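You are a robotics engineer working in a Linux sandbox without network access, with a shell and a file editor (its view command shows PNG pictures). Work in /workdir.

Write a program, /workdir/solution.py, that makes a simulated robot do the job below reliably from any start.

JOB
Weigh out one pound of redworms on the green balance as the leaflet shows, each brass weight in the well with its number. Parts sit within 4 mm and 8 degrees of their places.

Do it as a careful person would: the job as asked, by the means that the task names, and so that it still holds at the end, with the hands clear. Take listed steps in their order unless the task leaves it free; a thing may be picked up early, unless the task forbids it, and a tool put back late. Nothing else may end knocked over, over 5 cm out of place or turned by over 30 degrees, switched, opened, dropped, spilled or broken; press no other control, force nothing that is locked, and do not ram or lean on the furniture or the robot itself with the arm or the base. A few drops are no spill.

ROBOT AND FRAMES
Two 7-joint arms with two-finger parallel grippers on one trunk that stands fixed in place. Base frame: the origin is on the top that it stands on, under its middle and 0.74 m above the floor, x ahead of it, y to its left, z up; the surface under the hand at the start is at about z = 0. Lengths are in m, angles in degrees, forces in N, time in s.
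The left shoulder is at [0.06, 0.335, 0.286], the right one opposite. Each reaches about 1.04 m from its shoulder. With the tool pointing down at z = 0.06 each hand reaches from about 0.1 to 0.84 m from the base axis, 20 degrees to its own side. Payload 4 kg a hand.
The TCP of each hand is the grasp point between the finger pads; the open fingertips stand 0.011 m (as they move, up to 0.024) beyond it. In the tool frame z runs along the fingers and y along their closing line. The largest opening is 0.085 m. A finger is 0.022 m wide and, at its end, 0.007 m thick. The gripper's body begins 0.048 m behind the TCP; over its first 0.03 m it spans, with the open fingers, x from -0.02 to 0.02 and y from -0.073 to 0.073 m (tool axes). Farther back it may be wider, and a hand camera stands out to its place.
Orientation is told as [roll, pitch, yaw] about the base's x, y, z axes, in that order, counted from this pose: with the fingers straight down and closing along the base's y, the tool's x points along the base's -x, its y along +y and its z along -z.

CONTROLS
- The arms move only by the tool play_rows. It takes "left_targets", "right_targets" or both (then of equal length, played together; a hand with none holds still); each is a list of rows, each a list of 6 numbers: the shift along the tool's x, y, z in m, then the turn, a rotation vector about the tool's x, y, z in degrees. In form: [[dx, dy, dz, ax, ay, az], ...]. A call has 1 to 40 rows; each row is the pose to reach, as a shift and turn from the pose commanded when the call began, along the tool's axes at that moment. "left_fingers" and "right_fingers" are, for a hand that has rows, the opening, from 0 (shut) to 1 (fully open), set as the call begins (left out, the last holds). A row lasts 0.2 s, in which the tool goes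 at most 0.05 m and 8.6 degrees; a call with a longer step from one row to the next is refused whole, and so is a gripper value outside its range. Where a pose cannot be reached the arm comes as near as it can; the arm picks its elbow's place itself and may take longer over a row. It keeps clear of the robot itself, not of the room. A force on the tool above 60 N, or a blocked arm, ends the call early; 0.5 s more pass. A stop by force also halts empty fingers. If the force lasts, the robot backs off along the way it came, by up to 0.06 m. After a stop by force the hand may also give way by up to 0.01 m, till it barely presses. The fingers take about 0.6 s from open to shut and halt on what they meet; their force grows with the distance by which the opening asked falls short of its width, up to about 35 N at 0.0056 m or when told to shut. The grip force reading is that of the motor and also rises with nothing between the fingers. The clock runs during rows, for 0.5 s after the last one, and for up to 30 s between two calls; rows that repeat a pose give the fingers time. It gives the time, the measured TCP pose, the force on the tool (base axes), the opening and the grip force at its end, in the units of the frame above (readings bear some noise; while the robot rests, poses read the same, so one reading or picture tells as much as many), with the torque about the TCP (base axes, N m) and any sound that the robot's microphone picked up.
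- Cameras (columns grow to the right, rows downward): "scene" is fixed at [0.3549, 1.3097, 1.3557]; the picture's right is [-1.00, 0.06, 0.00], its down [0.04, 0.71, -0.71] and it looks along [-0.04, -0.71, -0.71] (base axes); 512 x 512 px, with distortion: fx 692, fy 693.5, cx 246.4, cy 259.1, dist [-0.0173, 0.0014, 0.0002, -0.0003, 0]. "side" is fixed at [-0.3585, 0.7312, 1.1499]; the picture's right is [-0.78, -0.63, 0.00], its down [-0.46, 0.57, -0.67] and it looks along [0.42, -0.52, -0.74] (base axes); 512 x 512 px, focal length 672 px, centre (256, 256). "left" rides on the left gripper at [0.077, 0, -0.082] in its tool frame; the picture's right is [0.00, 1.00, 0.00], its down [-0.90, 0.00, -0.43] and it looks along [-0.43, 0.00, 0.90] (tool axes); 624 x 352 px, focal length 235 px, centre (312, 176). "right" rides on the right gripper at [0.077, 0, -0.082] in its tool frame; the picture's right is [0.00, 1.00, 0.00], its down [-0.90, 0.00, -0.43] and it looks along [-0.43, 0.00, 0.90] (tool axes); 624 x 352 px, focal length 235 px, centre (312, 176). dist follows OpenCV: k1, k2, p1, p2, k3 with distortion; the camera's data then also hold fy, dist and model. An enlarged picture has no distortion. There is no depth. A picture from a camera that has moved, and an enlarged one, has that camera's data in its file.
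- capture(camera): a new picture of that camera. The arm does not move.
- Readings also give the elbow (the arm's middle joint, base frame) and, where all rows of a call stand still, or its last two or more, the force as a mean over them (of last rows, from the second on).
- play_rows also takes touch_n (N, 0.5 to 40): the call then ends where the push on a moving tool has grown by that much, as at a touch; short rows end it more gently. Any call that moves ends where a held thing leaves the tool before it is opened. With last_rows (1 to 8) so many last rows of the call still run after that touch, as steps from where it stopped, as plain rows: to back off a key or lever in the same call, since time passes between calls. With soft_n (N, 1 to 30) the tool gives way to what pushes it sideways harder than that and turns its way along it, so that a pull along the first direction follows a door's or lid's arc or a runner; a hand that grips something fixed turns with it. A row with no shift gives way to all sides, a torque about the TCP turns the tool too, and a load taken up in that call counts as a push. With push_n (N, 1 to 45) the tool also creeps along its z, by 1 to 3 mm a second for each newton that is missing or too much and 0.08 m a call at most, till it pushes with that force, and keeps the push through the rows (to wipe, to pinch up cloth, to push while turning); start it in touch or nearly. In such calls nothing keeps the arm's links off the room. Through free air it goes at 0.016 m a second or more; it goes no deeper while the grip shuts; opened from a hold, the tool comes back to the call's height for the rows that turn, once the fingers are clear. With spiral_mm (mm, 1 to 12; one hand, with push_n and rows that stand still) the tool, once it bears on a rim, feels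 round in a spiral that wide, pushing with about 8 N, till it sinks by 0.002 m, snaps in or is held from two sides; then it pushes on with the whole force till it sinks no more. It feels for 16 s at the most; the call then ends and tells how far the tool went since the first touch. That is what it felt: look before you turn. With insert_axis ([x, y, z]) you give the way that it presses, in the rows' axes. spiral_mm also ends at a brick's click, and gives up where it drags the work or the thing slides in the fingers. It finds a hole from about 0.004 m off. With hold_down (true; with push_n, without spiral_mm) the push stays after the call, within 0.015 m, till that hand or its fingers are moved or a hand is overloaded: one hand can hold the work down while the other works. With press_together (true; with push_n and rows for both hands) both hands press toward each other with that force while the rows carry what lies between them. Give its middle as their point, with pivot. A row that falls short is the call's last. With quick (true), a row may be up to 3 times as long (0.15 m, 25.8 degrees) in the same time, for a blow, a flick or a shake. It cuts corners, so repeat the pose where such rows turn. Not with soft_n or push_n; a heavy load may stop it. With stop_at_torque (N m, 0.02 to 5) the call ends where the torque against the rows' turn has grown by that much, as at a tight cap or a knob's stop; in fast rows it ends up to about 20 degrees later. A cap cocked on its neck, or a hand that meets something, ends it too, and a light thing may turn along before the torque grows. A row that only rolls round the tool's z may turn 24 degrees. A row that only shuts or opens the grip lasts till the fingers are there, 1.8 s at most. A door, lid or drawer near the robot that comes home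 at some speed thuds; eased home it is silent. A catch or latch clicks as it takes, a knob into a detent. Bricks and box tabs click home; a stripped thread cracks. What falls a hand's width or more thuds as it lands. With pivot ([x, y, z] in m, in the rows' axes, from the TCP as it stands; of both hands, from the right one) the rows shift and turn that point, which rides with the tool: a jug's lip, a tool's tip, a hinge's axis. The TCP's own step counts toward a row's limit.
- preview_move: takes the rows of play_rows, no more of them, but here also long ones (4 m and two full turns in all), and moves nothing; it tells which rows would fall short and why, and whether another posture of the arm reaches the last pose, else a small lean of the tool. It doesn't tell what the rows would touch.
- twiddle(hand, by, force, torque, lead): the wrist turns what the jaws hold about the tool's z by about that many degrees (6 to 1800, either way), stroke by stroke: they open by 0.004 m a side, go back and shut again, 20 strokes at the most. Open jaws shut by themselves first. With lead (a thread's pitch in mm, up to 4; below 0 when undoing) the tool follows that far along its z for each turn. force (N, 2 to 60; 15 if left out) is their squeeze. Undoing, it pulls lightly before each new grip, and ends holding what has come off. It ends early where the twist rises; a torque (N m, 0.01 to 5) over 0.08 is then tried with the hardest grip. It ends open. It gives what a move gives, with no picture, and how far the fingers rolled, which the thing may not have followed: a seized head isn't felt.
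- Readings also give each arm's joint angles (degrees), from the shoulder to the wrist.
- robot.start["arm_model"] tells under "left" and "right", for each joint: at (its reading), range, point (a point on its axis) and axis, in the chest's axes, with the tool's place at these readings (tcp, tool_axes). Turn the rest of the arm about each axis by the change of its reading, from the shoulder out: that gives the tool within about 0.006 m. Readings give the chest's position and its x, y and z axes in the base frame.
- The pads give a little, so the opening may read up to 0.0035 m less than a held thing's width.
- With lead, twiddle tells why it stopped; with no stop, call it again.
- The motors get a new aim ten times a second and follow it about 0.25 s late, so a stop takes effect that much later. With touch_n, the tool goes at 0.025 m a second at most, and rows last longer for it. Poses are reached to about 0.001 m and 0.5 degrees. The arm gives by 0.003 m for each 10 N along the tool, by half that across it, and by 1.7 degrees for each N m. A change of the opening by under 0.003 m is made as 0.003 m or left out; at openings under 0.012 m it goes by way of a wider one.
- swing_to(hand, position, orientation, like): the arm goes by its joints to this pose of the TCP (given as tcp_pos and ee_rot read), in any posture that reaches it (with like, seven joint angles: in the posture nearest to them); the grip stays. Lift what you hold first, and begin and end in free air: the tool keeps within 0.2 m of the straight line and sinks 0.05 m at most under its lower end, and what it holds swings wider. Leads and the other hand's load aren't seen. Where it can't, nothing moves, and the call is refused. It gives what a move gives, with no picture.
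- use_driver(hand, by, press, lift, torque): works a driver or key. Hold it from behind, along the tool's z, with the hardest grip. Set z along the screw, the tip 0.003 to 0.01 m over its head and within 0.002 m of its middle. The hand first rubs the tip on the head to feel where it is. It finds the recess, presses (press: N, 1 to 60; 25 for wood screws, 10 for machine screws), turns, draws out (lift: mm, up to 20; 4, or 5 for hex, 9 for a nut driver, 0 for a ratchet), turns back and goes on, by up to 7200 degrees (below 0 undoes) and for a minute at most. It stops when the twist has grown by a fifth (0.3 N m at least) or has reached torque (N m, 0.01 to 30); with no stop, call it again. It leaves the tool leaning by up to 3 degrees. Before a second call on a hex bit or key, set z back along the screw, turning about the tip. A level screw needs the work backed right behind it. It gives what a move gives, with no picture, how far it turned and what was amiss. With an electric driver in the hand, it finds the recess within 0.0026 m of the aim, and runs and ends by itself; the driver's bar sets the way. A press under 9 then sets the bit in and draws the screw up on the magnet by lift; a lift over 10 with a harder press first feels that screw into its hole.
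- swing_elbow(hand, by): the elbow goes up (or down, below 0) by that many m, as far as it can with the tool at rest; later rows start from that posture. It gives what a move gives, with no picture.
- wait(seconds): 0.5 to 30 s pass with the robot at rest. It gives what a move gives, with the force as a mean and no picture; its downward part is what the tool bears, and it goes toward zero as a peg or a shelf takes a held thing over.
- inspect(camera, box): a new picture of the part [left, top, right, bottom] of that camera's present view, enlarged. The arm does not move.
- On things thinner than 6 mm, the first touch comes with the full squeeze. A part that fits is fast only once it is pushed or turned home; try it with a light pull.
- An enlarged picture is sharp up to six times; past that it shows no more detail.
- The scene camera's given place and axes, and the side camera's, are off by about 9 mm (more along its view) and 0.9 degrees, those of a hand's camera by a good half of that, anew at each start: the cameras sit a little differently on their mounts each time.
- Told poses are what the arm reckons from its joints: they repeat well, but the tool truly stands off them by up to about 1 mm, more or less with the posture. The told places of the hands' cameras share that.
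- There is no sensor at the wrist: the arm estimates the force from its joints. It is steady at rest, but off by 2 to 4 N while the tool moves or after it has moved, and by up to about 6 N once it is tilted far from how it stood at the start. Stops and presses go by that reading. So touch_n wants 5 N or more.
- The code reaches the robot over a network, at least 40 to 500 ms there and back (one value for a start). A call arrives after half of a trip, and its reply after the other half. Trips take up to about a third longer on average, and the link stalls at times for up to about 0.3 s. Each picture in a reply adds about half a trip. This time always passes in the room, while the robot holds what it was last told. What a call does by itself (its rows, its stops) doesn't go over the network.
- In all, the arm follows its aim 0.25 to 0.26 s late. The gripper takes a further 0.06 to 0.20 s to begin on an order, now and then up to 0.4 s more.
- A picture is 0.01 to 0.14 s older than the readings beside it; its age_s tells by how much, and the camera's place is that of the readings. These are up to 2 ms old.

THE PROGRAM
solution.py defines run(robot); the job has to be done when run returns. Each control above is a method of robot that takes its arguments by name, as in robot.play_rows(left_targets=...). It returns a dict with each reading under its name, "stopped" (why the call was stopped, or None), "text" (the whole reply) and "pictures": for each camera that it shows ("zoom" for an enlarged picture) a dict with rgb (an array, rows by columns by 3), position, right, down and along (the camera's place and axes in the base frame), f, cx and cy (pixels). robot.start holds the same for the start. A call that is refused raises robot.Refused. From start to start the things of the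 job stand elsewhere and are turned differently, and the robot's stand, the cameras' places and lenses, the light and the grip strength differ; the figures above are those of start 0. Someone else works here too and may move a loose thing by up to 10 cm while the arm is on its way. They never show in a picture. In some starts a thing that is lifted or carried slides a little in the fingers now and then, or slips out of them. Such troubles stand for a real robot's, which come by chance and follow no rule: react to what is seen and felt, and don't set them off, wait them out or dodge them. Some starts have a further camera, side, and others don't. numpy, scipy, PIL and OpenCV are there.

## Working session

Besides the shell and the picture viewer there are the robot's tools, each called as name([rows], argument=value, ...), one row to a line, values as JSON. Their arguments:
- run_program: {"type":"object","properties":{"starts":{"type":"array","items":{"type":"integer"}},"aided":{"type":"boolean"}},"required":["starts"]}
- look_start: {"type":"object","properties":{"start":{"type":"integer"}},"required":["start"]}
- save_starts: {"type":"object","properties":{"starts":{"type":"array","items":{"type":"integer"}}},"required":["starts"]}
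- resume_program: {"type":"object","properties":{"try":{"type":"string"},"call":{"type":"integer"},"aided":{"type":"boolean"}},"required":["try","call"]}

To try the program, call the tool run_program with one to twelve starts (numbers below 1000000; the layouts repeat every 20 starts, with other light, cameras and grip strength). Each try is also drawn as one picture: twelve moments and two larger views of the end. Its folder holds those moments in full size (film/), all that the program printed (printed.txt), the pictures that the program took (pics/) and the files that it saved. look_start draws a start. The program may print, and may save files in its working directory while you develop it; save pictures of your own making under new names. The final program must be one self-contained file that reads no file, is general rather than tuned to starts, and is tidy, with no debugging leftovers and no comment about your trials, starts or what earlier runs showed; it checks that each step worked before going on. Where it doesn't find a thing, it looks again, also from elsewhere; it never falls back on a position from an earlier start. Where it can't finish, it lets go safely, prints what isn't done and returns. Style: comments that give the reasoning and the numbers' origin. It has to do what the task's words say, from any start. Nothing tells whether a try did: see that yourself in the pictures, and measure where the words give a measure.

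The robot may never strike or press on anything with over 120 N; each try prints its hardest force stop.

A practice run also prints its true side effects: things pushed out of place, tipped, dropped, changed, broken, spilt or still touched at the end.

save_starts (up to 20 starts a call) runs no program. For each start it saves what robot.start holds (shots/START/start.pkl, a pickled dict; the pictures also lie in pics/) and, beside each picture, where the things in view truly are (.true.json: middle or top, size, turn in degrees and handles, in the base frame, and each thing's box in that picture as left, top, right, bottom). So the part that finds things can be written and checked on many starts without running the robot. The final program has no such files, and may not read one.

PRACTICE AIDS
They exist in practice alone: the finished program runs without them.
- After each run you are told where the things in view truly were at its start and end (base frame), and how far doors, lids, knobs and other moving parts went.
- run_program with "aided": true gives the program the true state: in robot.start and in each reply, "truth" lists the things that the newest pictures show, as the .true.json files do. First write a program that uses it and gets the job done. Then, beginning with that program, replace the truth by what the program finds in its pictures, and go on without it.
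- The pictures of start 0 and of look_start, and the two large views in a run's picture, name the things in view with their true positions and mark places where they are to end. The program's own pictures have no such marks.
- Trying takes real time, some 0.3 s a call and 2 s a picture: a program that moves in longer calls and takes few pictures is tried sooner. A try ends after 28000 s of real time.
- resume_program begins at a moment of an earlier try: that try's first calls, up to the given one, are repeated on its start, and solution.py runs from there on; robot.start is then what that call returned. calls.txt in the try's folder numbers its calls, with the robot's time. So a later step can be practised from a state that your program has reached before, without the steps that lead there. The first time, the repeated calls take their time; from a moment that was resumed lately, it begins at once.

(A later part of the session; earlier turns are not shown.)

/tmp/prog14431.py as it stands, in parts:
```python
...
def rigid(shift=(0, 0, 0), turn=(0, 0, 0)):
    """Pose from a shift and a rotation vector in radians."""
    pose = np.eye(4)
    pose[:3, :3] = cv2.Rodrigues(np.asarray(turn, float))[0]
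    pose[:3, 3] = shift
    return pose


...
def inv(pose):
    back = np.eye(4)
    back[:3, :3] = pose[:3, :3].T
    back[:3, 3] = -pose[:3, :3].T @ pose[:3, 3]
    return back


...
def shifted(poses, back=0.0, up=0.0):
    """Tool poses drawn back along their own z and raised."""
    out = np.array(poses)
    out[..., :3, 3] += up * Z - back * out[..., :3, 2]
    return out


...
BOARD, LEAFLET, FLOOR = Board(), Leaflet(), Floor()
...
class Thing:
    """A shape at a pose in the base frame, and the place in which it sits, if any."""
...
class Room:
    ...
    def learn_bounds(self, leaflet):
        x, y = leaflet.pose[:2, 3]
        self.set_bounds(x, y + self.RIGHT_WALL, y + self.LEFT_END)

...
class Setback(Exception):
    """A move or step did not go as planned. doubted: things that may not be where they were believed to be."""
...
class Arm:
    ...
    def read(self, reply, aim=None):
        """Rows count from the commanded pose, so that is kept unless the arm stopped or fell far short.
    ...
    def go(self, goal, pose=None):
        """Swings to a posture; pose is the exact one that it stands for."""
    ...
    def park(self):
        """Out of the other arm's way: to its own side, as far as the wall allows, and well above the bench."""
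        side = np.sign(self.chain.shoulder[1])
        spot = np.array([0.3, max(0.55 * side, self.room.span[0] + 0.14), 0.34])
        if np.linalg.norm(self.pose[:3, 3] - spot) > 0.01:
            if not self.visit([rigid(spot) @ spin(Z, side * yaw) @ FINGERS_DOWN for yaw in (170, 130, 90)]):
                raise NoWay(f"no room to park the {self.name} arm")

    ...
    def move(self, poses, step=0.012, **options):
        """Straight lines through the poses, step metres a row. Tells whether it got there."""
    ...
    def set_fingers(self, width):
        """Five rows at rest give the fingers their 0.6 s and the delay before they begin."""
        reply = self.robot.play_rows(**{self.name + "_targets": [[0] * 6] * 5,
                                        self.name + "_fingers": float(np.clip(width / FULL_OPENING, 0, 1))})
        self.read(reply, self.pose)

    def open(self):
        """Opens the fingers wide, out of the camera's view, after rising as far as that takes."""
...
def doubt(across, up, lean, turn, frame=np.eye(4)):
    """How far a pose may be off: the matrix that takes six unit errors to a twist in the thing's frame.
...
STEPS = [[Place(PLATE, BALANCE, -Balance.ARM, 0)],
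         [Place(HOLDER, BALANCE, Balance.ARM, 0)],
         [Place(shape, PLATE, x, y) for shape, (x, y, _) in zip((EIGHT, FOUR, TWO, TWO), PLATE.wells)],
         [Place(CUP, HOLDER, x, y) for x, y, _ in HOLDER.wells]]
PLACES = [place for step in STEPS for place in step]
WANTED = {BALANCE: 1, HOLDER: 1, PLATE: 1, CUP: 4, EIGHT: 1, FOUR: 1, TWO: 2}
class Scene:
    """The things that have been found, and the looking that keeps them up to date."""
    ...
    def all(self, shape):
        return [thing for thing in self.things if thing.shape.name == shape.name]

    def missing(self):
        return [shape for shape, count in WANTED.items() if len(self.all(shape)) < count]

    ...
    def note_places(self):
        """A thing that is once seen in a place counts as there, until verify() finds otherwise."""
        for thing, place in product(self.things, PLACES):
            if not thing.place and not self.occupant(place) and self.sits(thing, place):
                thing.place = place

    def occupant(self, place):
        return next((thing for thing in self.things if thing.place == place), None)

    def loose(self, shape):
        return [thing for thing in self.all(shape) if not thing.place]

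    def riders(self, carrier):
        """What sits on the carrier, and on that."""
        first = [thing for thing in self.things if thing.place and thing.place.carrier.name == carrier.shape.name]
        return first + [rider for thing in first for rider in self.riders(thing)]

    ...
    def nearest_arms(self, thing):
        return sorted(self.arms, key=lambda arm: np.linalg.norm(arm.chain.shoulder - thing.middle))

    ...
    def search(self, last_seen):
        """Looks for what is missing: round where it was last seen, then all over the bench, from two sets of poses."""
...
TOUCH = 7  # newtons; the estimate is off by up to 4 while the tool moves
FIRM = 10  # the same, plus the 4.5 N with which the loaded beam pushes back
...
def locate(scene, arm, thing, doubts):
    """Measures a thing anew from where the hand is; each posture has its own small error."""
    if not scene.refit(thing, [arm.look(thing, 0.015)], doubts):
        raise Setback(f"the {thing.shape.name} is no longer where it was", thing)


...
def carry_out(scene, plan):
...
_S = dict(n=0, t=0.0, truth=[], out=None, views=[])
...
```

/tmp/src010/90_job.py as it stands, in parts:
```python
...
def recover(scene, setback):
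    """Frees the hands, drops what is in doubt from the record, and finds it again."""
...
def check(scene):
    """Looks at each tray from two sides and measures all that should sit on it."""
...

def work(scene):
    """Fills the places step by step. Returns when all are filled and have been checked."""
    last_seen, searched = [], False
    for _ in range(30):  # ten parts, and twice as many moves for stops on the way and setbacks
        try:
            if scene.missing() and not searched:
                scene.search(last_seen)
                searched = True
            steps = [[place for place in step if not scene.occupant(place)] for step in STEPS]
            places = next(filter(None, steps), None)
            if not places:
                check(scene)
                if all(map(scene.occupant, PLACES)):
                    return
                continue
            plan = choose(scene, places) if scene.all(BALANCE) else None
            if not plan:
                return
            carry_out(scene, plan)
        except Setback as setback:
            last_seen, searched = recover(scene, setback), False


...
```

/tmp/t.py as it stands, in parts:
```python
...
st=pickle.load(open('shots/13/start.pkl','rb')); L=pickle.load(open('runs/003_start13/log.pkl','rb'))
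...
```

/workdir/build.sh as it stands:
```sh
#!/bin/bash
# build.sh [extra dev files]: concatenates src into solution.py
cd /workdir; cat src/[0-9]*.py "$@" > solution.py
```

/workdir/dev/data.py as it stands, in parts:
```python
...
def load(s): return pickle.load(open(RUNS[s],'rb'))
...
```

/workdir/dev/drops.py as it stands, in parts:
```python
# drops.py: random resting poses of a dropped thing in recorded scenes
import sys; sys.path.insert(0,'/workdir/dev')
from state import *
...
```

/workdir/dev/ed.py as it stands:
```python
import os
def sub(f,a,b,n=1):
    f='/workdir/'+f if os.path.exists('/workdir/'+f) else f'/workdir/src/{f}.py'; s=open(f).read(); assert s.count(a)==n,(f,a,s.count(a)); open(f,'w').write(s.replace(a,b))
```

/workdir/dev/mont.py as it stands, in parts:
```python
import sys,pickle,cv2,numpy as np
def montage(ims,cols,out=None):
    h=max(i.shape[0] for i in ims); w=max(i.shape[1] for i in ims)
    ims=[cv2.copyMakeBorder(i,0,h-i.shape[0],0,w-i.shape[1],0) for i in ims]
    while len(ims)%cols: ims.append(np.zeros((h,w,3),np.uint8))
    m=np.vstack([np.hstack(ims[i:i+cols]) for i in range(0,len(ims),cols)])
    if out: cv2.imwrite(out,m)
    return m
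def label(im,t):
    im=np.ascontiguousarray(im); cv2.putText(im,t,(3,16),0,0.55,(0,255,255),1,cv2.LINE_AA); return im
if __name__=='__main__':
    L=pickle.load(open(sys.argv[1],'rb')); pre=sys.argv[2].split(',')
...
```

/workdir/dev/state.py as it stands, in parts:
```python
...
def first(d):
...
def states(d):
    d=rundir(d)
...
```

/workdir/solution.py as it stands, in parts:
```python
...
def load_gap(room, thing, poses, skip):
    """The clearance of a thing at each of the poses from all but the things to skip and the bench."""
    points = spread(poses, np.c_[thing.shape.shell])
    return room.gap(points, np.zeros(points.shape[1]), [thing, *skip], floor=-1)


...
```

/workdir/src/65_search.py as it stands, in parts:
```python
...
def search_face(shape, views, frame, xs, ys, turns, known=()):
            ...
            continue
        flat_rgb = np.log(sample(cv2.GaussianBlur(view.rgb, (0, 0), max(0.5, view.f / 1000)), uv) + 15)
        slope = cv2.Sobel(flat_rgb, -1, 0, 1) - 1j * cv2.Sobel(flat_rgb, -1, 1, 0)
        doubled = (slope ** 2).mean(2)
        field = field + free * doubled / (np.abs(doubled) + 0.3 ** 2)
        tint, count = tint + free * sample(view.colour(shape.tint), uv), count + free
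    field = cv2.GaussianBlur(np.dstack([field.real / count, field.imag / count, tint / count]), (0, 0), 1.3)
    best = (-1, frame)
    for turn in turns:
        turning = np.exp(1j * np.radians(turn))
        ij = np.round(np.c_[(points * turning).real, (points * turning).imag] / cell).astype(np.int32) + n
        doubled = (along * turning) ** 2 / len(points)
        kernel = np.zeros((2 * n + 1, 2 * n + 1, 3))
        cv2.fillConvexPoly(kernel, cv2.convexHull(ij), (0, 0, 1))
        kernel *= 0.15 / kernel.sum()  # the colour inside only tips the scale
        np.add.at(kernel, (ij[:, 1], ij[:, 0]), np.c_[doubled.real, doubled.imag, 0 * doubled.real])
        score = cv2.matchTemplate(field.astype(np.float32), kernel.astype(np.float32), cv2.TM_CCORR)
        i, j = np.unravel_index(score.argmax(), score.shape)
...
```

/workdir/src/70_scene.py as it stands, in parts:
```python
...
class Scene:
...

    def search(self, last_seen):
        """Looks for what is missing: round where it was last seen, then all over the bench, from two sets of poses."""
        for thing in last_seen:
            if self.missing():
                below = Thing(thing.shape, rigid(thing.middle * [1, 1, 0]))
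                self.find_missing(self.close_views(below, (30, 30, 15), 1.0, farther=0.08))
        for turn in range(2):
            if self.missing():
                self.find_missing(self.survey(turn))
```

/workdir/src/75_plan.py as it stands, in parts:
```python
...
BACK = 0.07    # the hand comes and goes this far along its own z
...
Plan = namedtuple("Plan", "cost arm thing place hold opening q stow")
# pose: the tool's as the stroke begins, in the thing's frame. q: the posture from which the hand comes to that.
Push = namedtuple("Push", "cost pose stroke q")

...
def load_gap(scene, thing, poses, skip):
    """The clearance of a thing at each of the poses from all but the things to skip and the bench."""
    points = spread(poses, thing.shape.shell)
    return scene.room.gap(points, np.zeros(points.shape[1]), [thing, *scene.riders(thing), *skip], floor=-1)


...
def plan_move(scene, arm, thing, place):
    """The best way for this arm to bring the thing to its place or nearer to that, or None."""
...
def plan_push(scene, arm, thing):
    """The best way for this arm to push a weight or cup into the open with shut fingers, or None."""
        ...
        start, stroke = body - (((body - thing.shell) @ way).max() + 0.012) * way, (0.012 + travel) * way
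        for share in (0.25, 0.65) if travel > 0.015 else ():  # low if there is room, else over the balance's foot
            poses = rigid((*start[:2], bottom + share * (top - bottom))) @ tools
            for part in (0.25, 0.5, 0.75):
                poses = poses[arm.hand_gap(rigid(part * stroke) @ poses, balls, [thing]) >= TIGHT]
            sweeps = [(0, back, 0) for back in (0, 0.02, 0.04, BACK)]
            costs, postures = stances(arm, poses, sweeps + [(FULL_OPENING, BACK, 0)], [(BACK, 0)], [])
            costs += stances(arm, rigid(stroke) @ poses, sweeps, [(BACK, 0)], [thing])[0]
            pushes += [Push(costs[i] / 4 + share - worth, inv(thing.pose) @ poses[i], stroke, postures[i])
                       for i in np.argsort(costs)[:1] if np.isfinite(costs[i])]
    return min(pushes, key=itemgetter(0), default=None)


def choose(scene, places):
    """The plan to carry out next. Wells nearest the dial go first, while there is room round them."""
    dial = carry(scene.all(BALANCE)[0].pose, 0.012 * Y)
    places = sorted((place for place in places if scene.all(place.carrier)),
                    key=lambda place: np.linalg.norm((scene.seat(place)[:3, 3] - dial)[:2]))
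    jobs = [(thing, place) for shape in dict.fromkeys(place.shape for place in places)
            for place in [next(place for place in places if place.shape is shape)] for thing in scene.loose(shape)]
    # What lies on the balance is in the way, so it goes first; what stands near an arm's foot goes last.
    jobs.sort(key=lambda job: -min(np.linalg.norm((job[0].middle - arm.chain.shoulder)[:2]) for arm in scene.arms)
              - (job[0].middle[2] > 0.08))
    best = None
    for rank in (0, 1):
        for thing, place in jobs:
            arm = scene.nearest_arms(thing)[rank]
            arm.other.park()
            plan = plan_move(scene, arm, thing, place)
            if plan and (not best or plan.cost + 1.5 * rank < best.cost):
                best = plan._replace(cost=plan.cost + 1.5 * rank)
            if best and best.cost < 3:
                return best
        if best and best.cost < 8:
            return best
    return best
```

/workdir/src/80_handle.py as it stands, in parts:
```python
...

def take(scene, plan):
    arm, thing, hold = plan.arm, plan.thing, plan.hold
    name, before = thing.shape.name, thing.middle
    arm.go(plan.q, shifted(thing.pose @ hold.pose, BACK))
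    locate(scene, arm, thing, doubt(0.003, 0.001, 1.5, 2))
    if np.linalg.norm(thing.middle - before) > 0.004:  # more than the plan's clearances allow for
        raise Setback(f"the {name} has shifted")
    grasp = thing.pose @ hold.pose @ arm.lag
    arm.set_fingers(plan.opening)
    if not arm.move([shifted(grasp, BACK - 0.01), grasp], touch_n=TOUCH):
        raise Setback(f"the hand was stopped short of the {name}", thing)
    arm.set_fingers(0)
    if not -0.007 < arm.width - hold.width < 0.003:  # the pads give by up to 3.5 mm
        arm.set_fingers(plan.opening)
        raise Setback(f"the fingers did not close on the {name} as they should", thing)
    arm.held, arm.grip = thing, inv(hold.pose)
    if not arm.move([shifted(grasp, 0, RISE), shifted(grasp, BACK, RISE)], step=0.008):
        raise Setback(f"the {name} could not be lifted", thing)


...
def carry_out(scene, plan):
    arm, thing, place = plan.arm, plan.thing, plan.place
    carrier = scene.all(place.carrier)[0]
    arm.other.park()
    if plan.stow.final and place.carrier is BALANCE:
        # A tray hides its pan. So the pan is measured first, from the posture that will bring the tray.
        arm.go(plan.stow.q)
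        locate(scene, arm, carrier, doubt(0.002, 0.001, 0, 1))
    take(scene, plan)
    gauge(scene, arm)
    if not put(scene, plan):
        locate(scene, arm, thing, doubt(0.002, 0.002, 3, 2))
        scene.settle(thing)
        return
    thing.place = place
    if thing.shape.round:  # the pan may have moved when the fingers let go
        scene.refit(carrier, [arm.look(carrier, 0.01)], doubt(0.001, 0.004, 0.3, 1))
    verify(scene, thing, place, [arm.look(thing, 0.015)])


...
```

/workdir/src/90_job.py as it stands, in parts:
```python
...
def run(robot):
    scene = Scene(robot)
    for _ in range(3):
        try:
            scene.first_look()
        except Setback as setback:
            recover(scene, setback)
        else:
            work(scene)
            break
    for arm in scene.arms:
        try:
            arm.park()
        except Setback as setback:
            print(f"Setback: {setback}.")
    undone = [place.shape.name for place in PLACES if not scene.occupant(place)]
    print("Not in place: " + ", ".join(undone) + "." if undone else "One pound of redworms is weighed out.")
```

```bash
cd /workdir && kill 14433 14435 14436; grep -c . /tmp/d7.txt; grep NONE /tmp/d7.txt; cat > /tmp/e.py <<'EOF'
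import sys; sys.path.insert(0,'/workdir/dev')
from ed import sub
sub('75_plan', "[thing, *scene.riders(thing), *skip], floor=-1)", "[thing, *skip], floor=-1)")
sub('75_plan', """            for place in [next(place for place in places if place.shape is shape)] for thing in scene.loose(shape)]
""", """            for place in [next(place for place in places if place.shape is shape)]
            for thing in scene.loose(shape) if not scene.riders(thing)]  # a tray is only carried empty
""")
sub('75_plan', '''# pose: the tool's as the stroke begins, in the thing's frame. q: the posture from which the hand comes to that.
Push = namedtuple("Push", "cost pose stroke q")''', '''# pose: the tool's as the stroke begins, in the thing's frame. q: the posture from which the hand comes to that.
Push = namedtuple("Push", "cost arm thing pose stroke q")''')
sub('75_plan', "Push(costs[i] / 4 + share - worth, inv(thing.pose) @ poses[i], stroke, postures[i])", "Push(costs[i] / 4 + share - worth, arm, thing, inv(thing.pose) @ poses[i], stroke, postures[i])")
sub('80_handle', '''def take(scene, plan):
    arm, thing, hold = plan.arm, plan.thing, plan.hold
    name, before = thing.shape.name, thing.middle
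    arm.go(plan.q, shifted(thing.pose @ hold.pose, BACK))
    locate(scene, arm, thing, doubt(0.003, 0.001, 1.5, 2))
    if np.linalg.norm(thing.middle - before) > 0.004:  # more than the plan's clearances allow for
        raise Setback(f"the {name} has shifted")
    grasp = thing.pose @ hold.pose @ arm.lag
    arm.set_fingers(plan.opening)
    if not arm.move([shifted(grasp, BACK - 0.01), grasp], touch_n=TOUCH):
        raise Setback(f"the hand was stopped short of the {name}", thing)
    arm.set_fingers(0)
''', '''def approach(scene, plan, pose, opening):
    """Brings the hand to a pose that is told in the thing's frame, after a last look at the thing."""
    arm, thing, before = plan.arm, plan.thing, plan.thing.middle
    arm.go(plan.q, shifted(thing.pose @ pose, BACK))
    locate(scene, arm, thing, doubt(0.003, 0.001, 1.5, 2))
    if np.linalg.norm(thing.middle - before) > 0.004:  # more than the plan's clearances allow for
        raise Setback(f"the {thing.shape.name} has shifted")
    goal = thing.pose @ pose @ arm.lag
    arm.set_fingers(opening)
    if not arm.move([shifted(goal, BACK - 0.01), goal], touch_n=TOUCH):
        raise Setback(f"the hand was stopped short of the {thing.shape.name}", thing)


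def push(scene, plan):
    approach(scene, plan, plan.pose, 0)
    plan.arm.move([rigid(plan.stroke) @ plan.arm.pose], touch_n=FIRM)
    plan.arm.move([shifted(plan.arm.pose, BACK)], step=0.008)


def take(scene, plan):
    arm, thing, hold, name = plan.arm, plan.thing, plan.hold, plan.thing.shape.name
    approach(scene, plan, hold.pose, plan.opening)
    grasp = arm.pose
    arm.set_fingers(0)
''')
sub('80_handle', "    arm.held, arm.grip = thing, inv(hold.pose)\n", "    arm.held, arm.grip, thing.place = thing, inv(hold.pose), None\n")
sub('80_handle', "    carrier = scene.all(place.carrier)[0]\n    arm.other.park()", "    carrier = scene.all(place.carrier)[0] if place else None\n    arm.other.park()")
sub('70_scene', '''    def search(self, last_seen):
        """Looks for what is missing: round where it was last seen, then all over the bench, from two sets of poses."""''',
'''    def search(self, last_seen, turns):
        """Looks for what is missing: round where it was last seen, then all over the bench, once for each turn."""''')
sub('70_scene', "        for turn in range(2):\n            if self.missing():", "        for turn in turns:\n            if self.missing():")
sub('90_job', '''def work(scene):
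    """Fills the places step by step. Returns when all are filled and have been checked."""
    last_seen, searched = [], False
    for _ in range(30):  # ten parts, and twice as many moves for stops on the way and setbacks
        try:
            if scene.missing() and not searched:
                scene.search(last_seen)
                searched = True
            steps = [[place for place in step if not scene.occupant(place)] for step in STEPS]
            places = next(filter(None, steps), None)
            if not places:
                check(scene)
                if all(map(scene.occupant, PLACES)):
                    return
                continue
            plan = choose(scene, places) if scene.all(BALANCE) else None
            if not plan:
                return
            carry_out(scene, plan)
        except Setback as setback:
            last_seen, searched = recover(scene, setback), False
''', '''def make_room(scene, places):
    """For when nothing that is due can be taken: clears what is on it or beside it, else pushes it into the open."""
    due = [thing for thing in scene.things if not thing.place and any(place.shape is thing.shape for place in places)]
    for thing in due:
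        beside = [other for other in scene.things if other.shape.round and not other.place and other not in due
                  and np.linalg.norm(other.middle - thing.middle) < thing.shape.radius + 0.1]  # a hand's breadth
        for arm, other in product(scene.nearest_arms(thing), scene.riders(thing) + beside):
            arm.other.park()
            plan = plan_move(scene, arm, other, None)
            if plan:
                return carry_out(scene, plan)
    for thing in due:
        for arm in scene.nearest_arms(thing) if thing.shape.round else ():
            arm.other.park()
            plan = plan_push(scene, arm, thing)
            if plan:
                push(scene, plan)
                raise Setback(f"the {thing.shape.name} had to be pushed, and may have rolled on", thing)
    raise Setback("nothing that is due can be found and taken", *due)


def work(scene):
    """Fills the places step by step. Tells whether all are filled and have been checked."""
    last_seen, searched, stalls = [], False, 0
    for _ in range(50):  # ten parts, and ample moves for stops on the way and for setbacks
        try:
            if not searched:
                scene.search(last_seen, (2 * stalls, 2 * stalls + 1))
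                searched = True
            steps = [[place for place in step if not scene.occupant(place)] for step in STEPS]
            places = next(filter(None, steps), None)
            if not places:
                check(scene)
                return True
            plan = choose(scene, places) if scene.all(BALANCE) else None
            if plan:
                carry_out(scene, plan)
            elif stalls < 8:  # enough to empty a tray and then try something else
                stalls += 1
                make_room(scene, places)
            else:
                break
        except Setback as setback:
            last_seen, searched = recover(scene, setback), False
    return False
''')
EOF
python3 /tmp/e.py && sed -n 18,32p src/90_job.py
```

```text
71
1069 cup  at [143. -54.  34.] tilt 0 local [103. -81.] axis 157 near 9000  NONE 18s
1193 cup  at [545.  80.  26.] tilt 86 local [169.  12.] axis 115 near 271 cup  push(2.4) push(3.0) push(2.7) push(2.0) push(2.7) NONE 48s
1306 cup  at [ 157. -165.   26.] tilt 86 local [169.   9.] axis 117 near 189 cup  NONE 18s


def check(scene):
    """Looks at each tray from two sides and measures all that should sit on it."""
    for place in STEPS[0] + STEPS[1]:
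        tray = scene.occupant(place)
        views = scene.close_views(tray, (30, 30), 0.04)
        verify(scene, tray, place, views)
        for well in PLACES:
            if well.carrier is tray.shape and scene.occupant(well):
                verify(scene, scene.occupant(well), well, views)


def make_room(scene, places):
    """For when nothing that is due can be taken: clears what is on it or beside it, else pushes it into the open."""
```

```bash
cd /workdir && cat > /tmp/e.py <<'EOF'
import sys; sys.path.insert(0,'/workdir/dev')
from ed import sub
sub('90_job', "if well.carrier is tray.shape and scene.occupant(well):", "if well.carrier is tray.shape:")
sub('90_job', "    scene = Scene(robot)\n", "    scene, done = Scene(robot), False\n")
sub('90_job', "            work(scene)\n            break", "            done = work(scene)\n            break")
sub('90_job', '''    undone = [place.shape.name for place in PLACES if not scene.occupant(place)]
    print("Not in place: " + ", ".join(undone) + "." if undone else "One pound of redworms is weighed out.")''',
'''    undone = [f"placing the {place.shape.name}" for place in PLACES if not scene.occupant(place)] + ["the last check"]
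    print("One pound of redworms is weighed out." if done else f"Not done: {', '.join(undone)}.")''')
EOF
python3 /tmp/e.py; grep -h SETBACK runs/009_*/diag.txt runs/010_*/diag.txt | sed 's/^\[[^]]*\] //; s/@.*//' | sort | uniq -c | sort -rn; ls runs; cat dev/replay.py
```

```text
     10 SETBACK the cup of redworms slipped out of the fingers ['cup of redworms'] 
      5 SETBACK the 4 oz weight slipped out of the fingers ['4 oz weight'] 
      4 SETBACK the 8 oz weight slipped out of the fingers ['8 oz weight'] 
      3 SETBACK the black weight plate slipped out of the fingers ['black weight plate'] 
      2 SETBACK the fingers did not close on the 2 oz weight as they should ['2 oz weight'] 
      2 SETBACK the 2 oz weight slipped out of the fingers ['2 oz weight'] 
      1 SETBACK there is nowhere to set the cup of redworms down ['cup of redworms'] 
      1 SETBACK the white cup holder would not go into its place ['green balance'] 
      1 SETBACK the hand was stopped short of the cup of redworms ['cup of redworms'] 
      1 SETBACK the fingers did not close on the cup of redworms as they should ['cup of redworms'] 
      1 SETBACK the fingers did not close on the 4 oz weight as they should ['4 oz weight'] 
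      1 SETBACK the cup of redworms is no longer where it was ['cup of redworms'] 
      1 SETBACK the cup of redworms could not be lifted ['cup of redworms'] 
      1 SETBACK something is in the way of the cup of redworms ['white cup holder'] 
      1 SETBACK no room to park the right arm [] 
002_start8
003_start13
004_start7
005_start0
005_start14
006_start10
006_start11
006_start12
006_start16
006_start17
006_start18
006_start3
006_start4
006_start6
006_start9
007_start13
007_start15
007_start7
008_start14
008_start15
008_start16
008_start4
009_start0
009_start1
009_start10
009_start11
009_start12
009_start18
009_start2
009_start3
009_start5
009_start6
009_start8
009_start9
010_start10
010_start11
010_start17
010_start18
010_start19
010_start23
010_start26
010_start27
010_start32
010_start34
010_start36
010_start4
# replay.py RUNDIR [upto]: runs that try's own solution.py (or src with SRC=1) on its recorded replies
import sys,os,pickle,glob,numpy as np,cv2
sys.path.insert(0,'/workdir/dev')
from mont import *
np.set_printoptions(precision=3,suppress=True,linewidth=200)
class End(BaseException): pass
def records(d):
    f=open(d+'/rec.pkl','rb'); o=[]
    while True:
        try: o.append(pickle.load(f))
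        except (EOFError,pickle.UnpicklingError): return o
class Player:
    class Refused(Exception): pass
    def __init__(s,d,upto=10**9): s.L=records(d); s.start=s.L[0]; s.i=0; s.upto=upto
    def __getattr__(s,name):
        def call(**kw):
            s.i+=1
            if s.i>=len(s.L) or s.i>s.upto: raise End
            n,k,r=s.L[s.i]
            if n!=name: print('DIVERGED at',s.i,n,name); raise End
            if isinstance(r,str): raise s.Refused(r)
            return r
        return call
def rundir(d): return d if os.path.isdir(d) else sorted(glob.glob(f'/workdir/runs/{d}*'))[0]
def program(d=None):
    code=open(d+'/solution.py').read() if d else ''.join(open(f).read() for f in sorted(glob.glob('/workdir/src/[0-9]*.py'))+['/workdir/dev/wrap.py'])
    fn=f'/tmp/prog{os.getpid()}.py'; open(fn,'w').write(code); ns={}; exec(compile(code,fn,'exec'),ns); return ns
def replay(d,upto=10**9,src=False):
    d=rundir(d); ns=program(None if src else d)
    try: ns['run'](Player(d,upto),False,f'/tmp/diag{os.getpid()}.txt')
    except End: pass
    return ns
def draw(ns,view,things,text='',zoom=1,cols=((0,255,0),(255,0,255),(255,255,0))):
    im=cv2.resize(view.rgb[:,:,::-1].astype(np.uint8),None,fx=zoom,fy=zoom,interpolation=cv2.INTER_CUBIC)
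    for t,col in zip(things,cols):
        if t is None: continue
        e=ns['visible_edges'](t,view,[])
        for u in view.project(ns['carry'](t.pose,e[:,:3])): cv2.circle(im,tuple((((u+.5)*zoom-.5)*16).round().astype(int)),12,col,-1,cv2.LINE_AA,4)
    return label(im,text)
```

```bash
cd /workdir && grep -H "SETBACK" runs/009_*/diag.txt runs/010_*/diag.txt | grep -v "cup of redworms slipped\|oz weight slipped" | cut -c1-190; cat > /tmp/mv.py <<'EOF'
import sys; sys.path.insert(0,'/workdir/dev')
from replay import *
for d in sorted(glob.glob('/workdir/runs/009_*')+glob.glob('/workdir/runs/010_*')):
    if not os.path.exists(d+'/rec.pkl'): continue
    f=open(d+'/rec.pkl','rb'); last={}; n=0; tcp={}; out=[]; shut=False; lastshut=-99
    while True:
        try: x=pickle.load(f)
        except Exception: break
        r=x if n==0 else x[2]
        if isinstance(r,dict):
            if 'left_width' in r:
                if min(r['left_width'],r['right_width'])<.075: lastshut=n
            if r.get('pictures'):
                for t in r.get('truth') or []:
                    k=t['name']; c=np.array(t['centre'])
                    if k in last and np.linalg.norm(c-last[k][0])>.008 and lastshut<last[k][1]: out.append(f"{k[:14]} n{last[k][1]}-{n} {np.round((c-last[k][0])*1e3)}")
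                    last[k]=(c,n)
        n+=1
    print(d[-12:],out[:6],flush=True)
EOF
OMP_NUM_THREADS=1 python3 /tmp/mv.py
```

```text
runs/009_start11/diag.txt:[150  471.6s] SETBACK the white cup holder would not go into its place ['green balance'] @ ['carry_out', 'put', 'lower']
runs/009_start12/diag.txt:[327  999.6s] SETBACK the fingers did not close on the cup of redworms as they should ['cup of redworms'] @ ['carry_out', 'take']
runs/009_start18/diag.txt:[  3   18.3s] SETBACK no room to park the right arm [] @ ['first_look', 'survey', 'park']
runs/009_start2/diag.txt:[166  516.9s] SETBACK the fingers did not close on the 2 oz weight as they should ['2 oz weight'] @ ['carry_out', 'take']
runs/009_start2/diag.txt:[293  813.6s] SETBACK the cup of redworms could not be lifted ['cup of redworms'] @ ['carry_out', 'take']
runs/009_start6/diag.txt:[302  834.6s] SETBACK the hand was stopped short of the cup of redworms ['cup of redworms'] @ ['carry_out', 'take']
runs/009_start6/diag.txt:[350  955.0s] SETBACK there is nowhere to set the cup of redworms down ['cup of redworms'] @ ['carry_out', 'put']
runs/009_start8/diag.txt:[145  470.9s] SETBACK the fingers did not close on the 2 oz weight as they should ['2 oz weight'] @ ['carry_out', 'take']
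runs/009_start8/diag.txt:[326  840.3s] SETBACK something is in the way of the cup of redworms ['white cup holder'] @ ['carry_out', 'put', 'lower']
runs/010_start18/diag.txt:[440 1338.4s] SETBACK the black weight plate slipped out of the fingers ['black weight plate'] @ ['carry_out', 'take', 'move', 'read']
runs/010_start18/diag.txt:[561 1705.9s] SETBACK the black weight plate slipped out of the fingers ['black weight plate'] @ ['carry_out', 'take', 'move', 'read']
runs/010_start18/diag.txt:[646 1960.9s] SETBACK the black weight plate slipped out of the fingers ['black weight plate'] @ ['carry_out', 'take', 'move', 'read']
runs/010_start23/diag.txt:[386 1072.2s] SETBACK the cup of redworms is no longer where it was ['cup of redworms'] @ ['carry_out', 'take', 'locate']
runs/010_start26/diag.txt:[215  635.4s] SETBACK the fingers did not close on the 4 oz weight as they should ['4 oz weight'] @ ['carry_out', 'take']
s/009_start0 ['two ounce weig n0-0 [ 210. -161.    0.]', 'redworm portio n0-0 [-202.  -69.   -4.]', 'redworm portio n0-0 [101.  48.   4.]', 'redworm portio n0-0 [ -19. -212.    0.]', 'two ounce weig n0-8 [-210.  161.    0.]', 'two ounce weig n8-8 [ 210. -161.    0.]']
s/009_start1 ['two ounce weig n0-0 [262. -73.   0.]', 'redworm portio n0-0 [-253. -193.   -4.]', 'redworm portio n0-0 [128.  55.   4.]', 'redworm portio n0-0 [-27.  91.   0.]', 'two ounce weig n0-7 [-262.   73.    0.]', 'two ounce weig n7-7 [262. -73.   0.]']
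/009_start10 ['two ounce weig n0-0 [371. 103. -14.]', 'redworm portio n0-0 [-155. -234.   -3.]', 'redworm portio n0-0 [-39. 135. -12.]', 'redworm portio n0-0 [ 146. -129.   15.]', 'two ounce weig n0-6 [-371. -103.   14.]', 'two ounce weig n6-6 [371. 103. -14.]']
/009_start11 ['two ounce weig n0-0 [ 192. -155.    0.]', 'redworm portio n0-0 [ -79. -179.   15.]', 'redworm portio n0-0 [-93. -31.   0.]', 'redworm portio n0-0 [-97. 107.  -9.]', 'two ounce weig n0-9 [-192.  155.    0.]', 'two ounce weig n9-9 [ 192. -155.    0.]']
/009_start12 ['two ounce weig n0-0 [ 187. -122.    0.]', 'redworm portio n0-0 [-336. -111.    0.]', 'redworm portio n0-0 [102.  49.   4.]', 'redworm portio n0-0 [ -55. -172.    0.]', 'two ounce weig n0-9 [-187.  122.    0.]', 'two ounce weig n9-9 [ 187. -122.    0.]']
/009_start18 ['two ounce weig n0-0 [126.  11.   0.]', 'redworm portio n0-0 [-312. -210.    5.]', 'redworm portio n0-0 [101.  87.   4.]', 'redworm portio n0-0 [ -28. -268.    0.]']
s/009_start2 ['two ounce weig n0-0 [ 243. -124.    0.]', 'redworm portio n0-0 [-277.  -11.    0.]', 'redworm portio n0-0 [ 51. -88.   0.]', 'redworm portio n0-0 [-88. -19.  -4.]', 'two ounce weig n0-8 [-243.  124.    0.]', 'two ounce weig n8-8 [ 243. -124.    0.]']
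s/009_start3 ['two ounce weig n0-0 [211. -93.  14.]', 'redworm portio n0-0 [-329. -313.    5.]', 'redworm portio n0-0 [  -7. -153.   -5.]', 'redworm portio n0-0 [139.  57.   9.]', 'two ounce weig n0-8 [-211.   93.  -14.]', 'two ounce weig n8-8 [211. -93.  14.]']
s/009_start5 ['two ounce weig n0-0 [417. 152.   9.]', 'redworm portio n0-0 [-293.    6.   -4.]', 'redworm portio n0-0 [ -78. -106.   -5.]', 'redworm portio n0-0 [ 148. -141.    9.]', 'two ounce weig n0-5 [-417. -152.   -9.]', 'two ounce weig n5-5 [417. 152.   9.]']
s/009_start6 ['two ounce weig n0-0 [315. 216.   9.]', 'redworm portio n0-0 [-244.  -39.   -9.]', 'redworm portio n0-0 [ 106. -125.    9.]', 'redworm portio n0-0 [  12. -172.  -15.]', 'two ounce weig n0-9 [-315. -216.   -9.]', 'two ounce weig n9-9 [315. 216.   9.]']
s/009_start8 ['two ounce weig n0-0 [210. -17.   0.]', 'redworm portio n0-0 [-245.   36.    0.]', 'redworm portio n0-0 [ -52. -127.   -4.]', 'redworm portio n0-0 [ 97. -22.   4.]', 'two ounce weig n0-7 [-210.   17.    0.]', 'two ounce weig n7-7 [210. -17.   0.]']
s/009_start9 ['two ounce weig n0-0 [203. -69.   0.]', 'redworm portio n0-0 [-309. -230.    5.]', 'redworm portio n0-0 [ 23. 117.   4.]', 'redworm portio n0-0 [  77. -142.    0.]', 'two ounce weig n0-9 [-203.   69.    0.]', 'two ounce weig n9-9 [203. -69.   0.]']
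/010_start10 ['two ounce weig n0-0 [371. 103. -14.]', 'redworm portio n0-0 [-155. -234.   -3.]', 'redworm portio n0-0 [-39. 135. -12.]', 'redworm portio n0-0 [ 146. -129.   15.]', 'two ounce weig n0-7 [-371. -103.   14.]', 'two ounce weig n7-7 [371. 103. -14.]']
/010_start11 ['two ounce weig n0-0 [ 192. -155.    0.]', 'redworm portio n0-0 [ -79. -179.   15.]', 'redworm portio n0-0 [-93. -31.   0.]', 'redworm portio n0-0 [-97. 107.  -9.]', 'two ounce weig n0-9 [-192.  155.    0.]', 'two ounce weig n9-9 [ 192. -155.    0.]']
/010_start17 ['two ounce weig n0-0 [ 127. -207.    0.]', 'redworm portio n0-0 [-173. -333.    9.]', 'redworm portio n0-0 [-16. 157.   0.]', 'redworm portio n0-0 [-181.   23.   -9.]', 'two ounce weig n0-9 [-127.  207.    0.]', 'two ounce weig n9-9 [ 127. -207.    0.]']
/010_start18 ['two ounce weig n0-0 [126.  11.   0.]', 'redworm portio n0-0 [-312. -210.    5.]', 'redworm portio n0-0 [101.  87.   4.]', 'redworm portio n0-0 [ -28. -268.    0.]', 'two ounce weig n0-9 [-126.  -11.    0.]', 'two ounce weig n9-9 [126.  11.   0.]']
/010_start19 ['two ounce weig n0-0 [ 124. -157.    0.]', 'redworm portio n0-0 [-100.   -6.    0.]', 'redworm portio n0-0 [-117.    6.   -9.]', 'redworm portio n0-0 [ 152. -107.    9.]', 'two ounce weig n0-7 [-124.  157.    0.]', 'two ounce weig n7-7 [ 124. -157.    0.]']
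/010_start23 ['redworm portio n0-0 [-329. -313.    5.]', 'redworm portio n0-0 [  -7. -153.   -5.]', 'redworm portio n0-0 [139.  57.   9.]', 'redworm portio n0-10 [197. 409.  -9.]', 'redworm portio n10-10 [-329. -313.    5.]', 'redworm portio n10-10 [  -7. -153.   -5.]']
/010_start26 ['two ounce weig n0-0 [315. 216.   9.]', 'redworm portio n0-0 [-244.  -39.   -9.]', 'redworm portio n0-0 [ 106. -125.    9.]', 'redworm portio n0-0 [  12. -172.  -15.]', 'two ounce weig n0-8 [-315. -216.   -9.]', 'two ounce weig n8-8 [315. 216.   9.]']
/010_start27 ['two ounce weig n0-0 [134.  90.   0.]', 'redworm portio n0-0 [-251. -111.    0.]', 'redworm portio n0-0 [-73. 111.  -9.]', 'redworm portio n0-0 [ 100. -240.    9.]', 'two ounce weig n0-7 [-134.  -90.    0.]', 'two ounce weig n7-7 [134.  90.   0.]']
/010_start32 ['two ounce weig n0-0 [ 187. -122.    0.]', 'redworm portio n0-0 [-336. -111.    0.]', 'redworm portio n0-0 [102.  49.   4.]', 'redworm portio n0-0 [ -55. -172.    0.]', 'two ounce weig n0-7 [-187.  122.    0.]', 'two ounce weig n7-7 [ 187. -122.    0.]']
/010_start34 ['two ounce weig n0-0 [334. -27.  14.]', 'redworm portio n0-0 [-295.   48.   -9.]', 'redworm portio n0-0 [  78. -130.    9.]', 'redworm portio n0-0 [  35. -143.    0.]', 'two ounce weig n0-12 [-334.   27.  -14.]', 'two ounce weig n12-12 [334. -27.  14.]']
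/010_start36 ['two ounce weig n0-0 [281. 279.  14.]', 'redworm portio n0-0 [-233.   24.   -9.]', 'redworm portio n0-0 [  46. -157.   -6.]', 'redworm portio n0-0 [ 123. -114.   15.]', 'two ounce weig n0-7 [-281. -279.  -14.]', 'two ounce weig n7-7 [281. 279.  14.]']
s/010_start4 ['two ounce weig n0-0 [ 200. -176.   14.]', 'redworm portio n0-0 [-325.  -22.   -6.]', 'redworm portio n0-0 [ 119. -164.   15.]', 'redworm portio n0-0 [-98. -98.  -5.]', 'two ounce weig n0-5 [-200.  176.  -14.]', 'two ounce weig n5-5 [ 200. -176.   14.]']
```

```bash
cd /workdir && cat > /tmp/mv.py <<'EOF'
import sys; sys.path.insert(0,'/workdir/dev')
from replay import *
for d in sorted(glob.glob('/workdir/runs/009_*')+glob.glob('/workdir/runs/010_*')):
    if not os.path.exists(d+'/rec.pkl'): continue
    f=open(d+'/rec.pkl','rb'); known={}; n=0; out=[]; lastshut=-99; shutat=None
    while True:
        try: x=pickle.load(f)
        except Exception: break
        r=x if n==0 else x[2]
        if isinstance(r,dict):
            if 'left_width' in r:
                if min(r['left_width'],r['right_width'])<.075: lastshut=n
            if r.get('pictures'):
                for t in r.get('truth') or []:
                    k=t['name']; c=np.array(t['centre']); K=known.setdefault(k,[])
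                    dist=min([np.linalg.norm(c-p) for p in K],default=0)
                    if dist>.008 and n>0 and n-lastshut>3 and c[2]<.06: out.append(f"{k[:10]} n{n} {dist*1e3:.0f}")
                    if not K or dist>.002: K.append(c)
        n+=1
    print(d[-12:],out[:8],flush=True)
EOF
OMP_NUM_THREADS=1 python3 /tmp/mv.py; cat runs/010_start23/printed.txt | tail -30; ls runs/010_start23
```

```text
s/009_start0 []
s/009_start1 []
/009_start10 []
/009_start11 ['white cup  n157 67']
/009_start12 []
/009_start18 []
s/009_start2 ['two ounce  n171 61']
s/009_start3 []
s/009_start5 []
s/009_start6 ['redworm po n307 55']
s/009_start8 ['two ounce  n150 92', 'redworm po n340 37']
s/009_start9 []
/010_start10 []
/010_start11 []
/010_start17 []
/010_start18 []
/010_start19 []
/010_start23 ['two ounce  n13 231', 'redworm po n386 63']
/010_start26 ['four ounce n220 81']
/010_start27 []
/010_start32 []
/010_start34 []
/010_start36 []
s/010_start4 []
Setback: the 8 oz weight slipped out of the fingers.
Setback: the cup of redworms slipped out of the fingers.
Setback: the cup of redworms is no longer where it was.
Setback: the cup of redworms slipped out of the fingers.
One pound of redworms is weighed out.
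calls 520 time 1558 cpu 386
calls.txt
diag.txt
film
film.png
fits.pkl
pics
printed.txt
rec.pkl
solution.py
```

```bash
cd /workdir && grep -v "   rows" runs/010_start19/diag.txt | tail -14 | cut -c1-220; tail -30 runs/010_start19/calls.txt | cut -c1-120; cat > dev/mkresume.py <<'EOF'
# mkresume.py RUN index: writes dev/resume.py, which goes on from that recorded state
import sys; sys.path.insert(0,'/workdir/dev')
from state import *
import zlib,base64
d=sys.argv[1]; st=states(d)[int(sys.argv[2])]; start=dict(first(d)); start.pop('truth',None)
start['pictures']={k:{**v,'rgb':np.zeros_like(v['rgb'])} for k,v in start['pictures'].items()}
blob=base64.b64encode(zlib.compress(pickle.dumps((start,st)))).decode()
open('/workdir/dev/resume.py','w').write(f'''
import zlib, base64
_START, _STATE = pickle.loads(zlib.decompress(base64.b64decode("{blob}")))
def _run(robot):
    now, robot.start = robot.start, _START
    sc = _S['scene'] = Scene(robot); shapes = {{s.name: s for s in (*WANTED, BOARD, LEAFLET)}}
    for name, lean, pose in _STATE['things']:
        sc.things.append(Thing(TIPPED[lean > 0] if lean else shapes[name], pose))
    sc.note_places(); sc.room.learn_bounds(sc.all(LEAFLET)[0]); sc.room.travel = .078; sc.floor = [Thing(FLOOR, sc.all(LEAFLET)[0].pose)]
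    for a, (q, pose, w, e, c) in zip(sc.arms, _STATE['arms']): a.camera.error, a.camera.cast = e, c
    reply = robot.wait(seconds=0.5)
    for a in sc.arms: a.read(reply)
    print('done', work(sc))
    for a in sc.arms: a.park()
''')
print('call',st['n'])
EOF
python3 dev/mkresume.py 010_start19 -1
```

```text
[244  746.0s] refit ok  0.83 8 oz weig at(141.9,409.3,22.3) tilt 0.5 yaw 0.2 moved(0.5,0.3,0.9) 0.5deg views [244] | err(-0.1,-0.7,0.3) true tilt 0 yaw -116.0
[249  756.9s] refit ok  0.84 8 oz weig at(166.2,434.6,97.8) tilt 0.1 yaw 0.2 moved(-0.3,0.5,-0.7) 0.5deg views [249] | err(0.2,-0.4,0.8) true tilt 0 yaw -116.0
[249  756.9s] gauge slid (0.5,-0.6,0.6) [ 0.  -0.4  0.2] lag (-0.2,-1.3,0.2)
[252  763.4s] refit ok  0.82 8 oz weig at(426.2,-11.4,190.5) tilt 1.0 yaw 7.1 moved(0.2,0.2,0.2) 1.2deg views [252] | err(0.2,0.6,0.5) true tilt 0 yaw -110.0
[252  763.4s] gauge slid (0.1,0.0,-0.3) [ 0.2  1.  -0.6] lag (-0.2,-1.0,-0.3)
[253  763.4s] refit ok  0.94 black wei at(398.1,26.2,104.1) tilt 0.1 yaw 171.8 moved(0.1,0.8,-0.2) 0.1deg views [253] | err(0.1,0.2,0.1) true tilt 0 yaw 172.0
[255  767.7s] refit ok  0.85 8 oz weig at(424.8,-9.8,123.9) tilt 0.3 yaw 6.7 moved(-0.0,-0.1,-0.0) 0.6deg views [255] | err(0.8,0.2,0.9) true tilt 1 yaw -110.0
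[255  767.7s] gauge slid (-0.0,0.0,0.0) [-0.1  0.2  0.6] lag (0.2,-0.3,-0.7)
[256  767.7s] refit ok  0.90 black wei at(398.2,26.3,104.3) tilt 0.1 yaw 171.8 moved(0.1,0.1,0.2) 0.0deg views [256] | err(0.2,0.3,0.3) true tilt 0 yaw 172.0
[258  770.5s] refit ok  0.79 8 oz weig at(425.6,-10.2,111.2) tilt 0.6 yaw 6.6 moved(0.0,0.1,0.0) 0.5deg views [258] | err(0.6,-0.2,0.2) true tilt 0 yaw -110.0
[258  770.5s] gauge slid (0.1,-0.1,-0.1) [0.  0.5 0. ] lag (1.3,-0.5,0.3)
[262  777.7s] refit ok  0.88 black wei at(398.4,26.3,104.5) tilt 0.1 yaw 171.8 moved(0.2,0.0,0.2) 0.0deg views [262] | err(0.4,0.3,0.5) true tilt 0 yaw 172.0
[263  777.7s] refit ok  0.80 8 oz weig at(425.7,-10.4,110.7) tilt 0.9 yaw 6.6 moved(-0.1,-0.5,-0.1) 0.9deg views [263] | err(-0.3,-0.4,0.7) true tilt 0 yaw -110.0
[266  788.1s] PLAN (83s) None
237 714.8 s play_rows
238 714.9 s inspect
239 715.3 s inspect
240 718.3 s swing_to
241 720.8 s swing_to
242 723.2 s swing_to
243 746.0 s swing_to
244 746.1 s inspect
245 748.8 s play_rows
246 752.2 s play_rows
247 754.0 s play_rows
248 756.9 s play_rows
249 757.1 s inspect
250 759.2 s swing_to
251 763.4 s swing_to
252 763.6 s inspect
253 764.0 s inspect
254 767.7 s play_rows
255 767.8 s inspect
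256 768.4 s inspect
257 770.5 s play_rows
258 770.7 s inspect
259 772.8 s play_rows
260 775.4 s play_rows
261 777.7 s play_rows
262 777.8 s inspect
263 778.3 s inspect
264 782.6 s swing_to
265 786.5 s swing_to
266 788.1 s swing_to
call 263
```

```bash
cd /workdir && ./build.sh dev/wrap.py dev/resume.py && python3 -c "import ast;ast.parse(open('solution.py').read())"
```

```text
(no output)
```

resume_program(try="010_start19", call=263, aided=true)

```text
start 19: the program ran to its end; ended at 1780 s after 343 calls; force stops 0; side effects: none; picture: runs/011_start19/film.png
truly, at the start (base frame, m): green counter balance middle [0.314, 0.038, 0.069], turned 172.0 degrees; black weight plate middle [0.513, 0.461, 0.04], turned 35.0 degrees; white cup holder middle [0.423, -0.243, 0.04], turned -10.0 degrees; eight ounce weight middle [0.142, 0.41, 0.022], turned -116.0 degrees; four ounce weight middle [0.264, 0.567, 0.027], turned 169.0 degrees; two ounce weight middle [0.257, 0.502, 0.024], turned -83.0 degrees; two ounce weight middle [0.381, 0.345, 0.024], turned -94.0 degrees; redworm portion middle [0.362, -0.096, 0.041], turned 120.0 degrees; redworm portion middle [0.262, -0.102, 0.041], turned -176.0 degrees; redworm portion middle [0.145, -0.096, 0.032], turned -142.0 degrees; redworm portion middle [0.297, -0.203, 0.041], turned -35.0 degrees; left pan carrier middle [0.398, 0.026, 0.072], turned to 0.0 degrees (shut -5.0, open 5.0); balance beam middle [0.314, 0.038, 0.046], turned to -0.0 degrees (shut -2.0, open 2.0); portions board middle [0.39, -0.195, 0.012], turned -90.0 degrees; right pan carrier middle [0.23, 0.05, 0.072], turned to 0.0 degrees (shut -5.0, open 5.0); leaflet middle [0.68, 0.12, 0.133], turned -90.0 degrees
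truly, at the end (base frame, m): green counter balance middle [0.314, 0.038, 0.069], turned 172.0 degrees; black weight plate middle [0.398, 0.026, 0.107], turned 172.0 degrees; white cup holder middle [0.23, 0.051, 0.107], turned 82.0 degrees; eight ounce weight middle [0.426, -0.01, 0.114], turned -110.0 degrees; four ounce weight middle [0.362, -0.001, 0.11], turned 71.0 degrees; two ounce weight middle [0.372, 0.062, 0.107], turned -165.0 degrees; two ounce weight middle [0.434, 0.053, 0.107], turned -1.0 degrees; redworm portion middle [0.266, 0.077, 0.124], turned 70.0 degrees; redworm portion middle [0.257, 0.015, 0.124], turned -109.0 degrees; redworm portion middle [0.195, 0.023, 0.124], turned 151.0 degrees; redworm portion middle [0.204, 0.086, 0.124], turned 10.0 degrees; weights board middle [0.39, 0.435, 0.012], turned -90.0 degrees; portions board middle [0.39, -0.195, 0.012], turned -90.0 degrees
truly, parts that move: left pan carrier turns from -5 (shut) to 5 (open) degrees: 0 at the start, -1.9 to 2.2 on the way, -0 at the end; balance beam turns from -2 (shut) to 2 (open) degrees: -0 at the start, -2.2 to 1.9 on the way, 0 at the end; right pan carrier turns from -5 (shut) to 5 (open) degrees: 0 at the start, -1.9 to 2.2 on the way, -0 at the end
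Setback: the cup of redworms slipped out of the fingers.
Setback: the 2 oz weight had to be pushed, and may have rolled on.
Setback: the 2 oz weight had to be pushed, and may have rolled on.
Setback: the cup of redworms slipped out of the fingers.
done True
calls 343 time 1780 cpu 293
```

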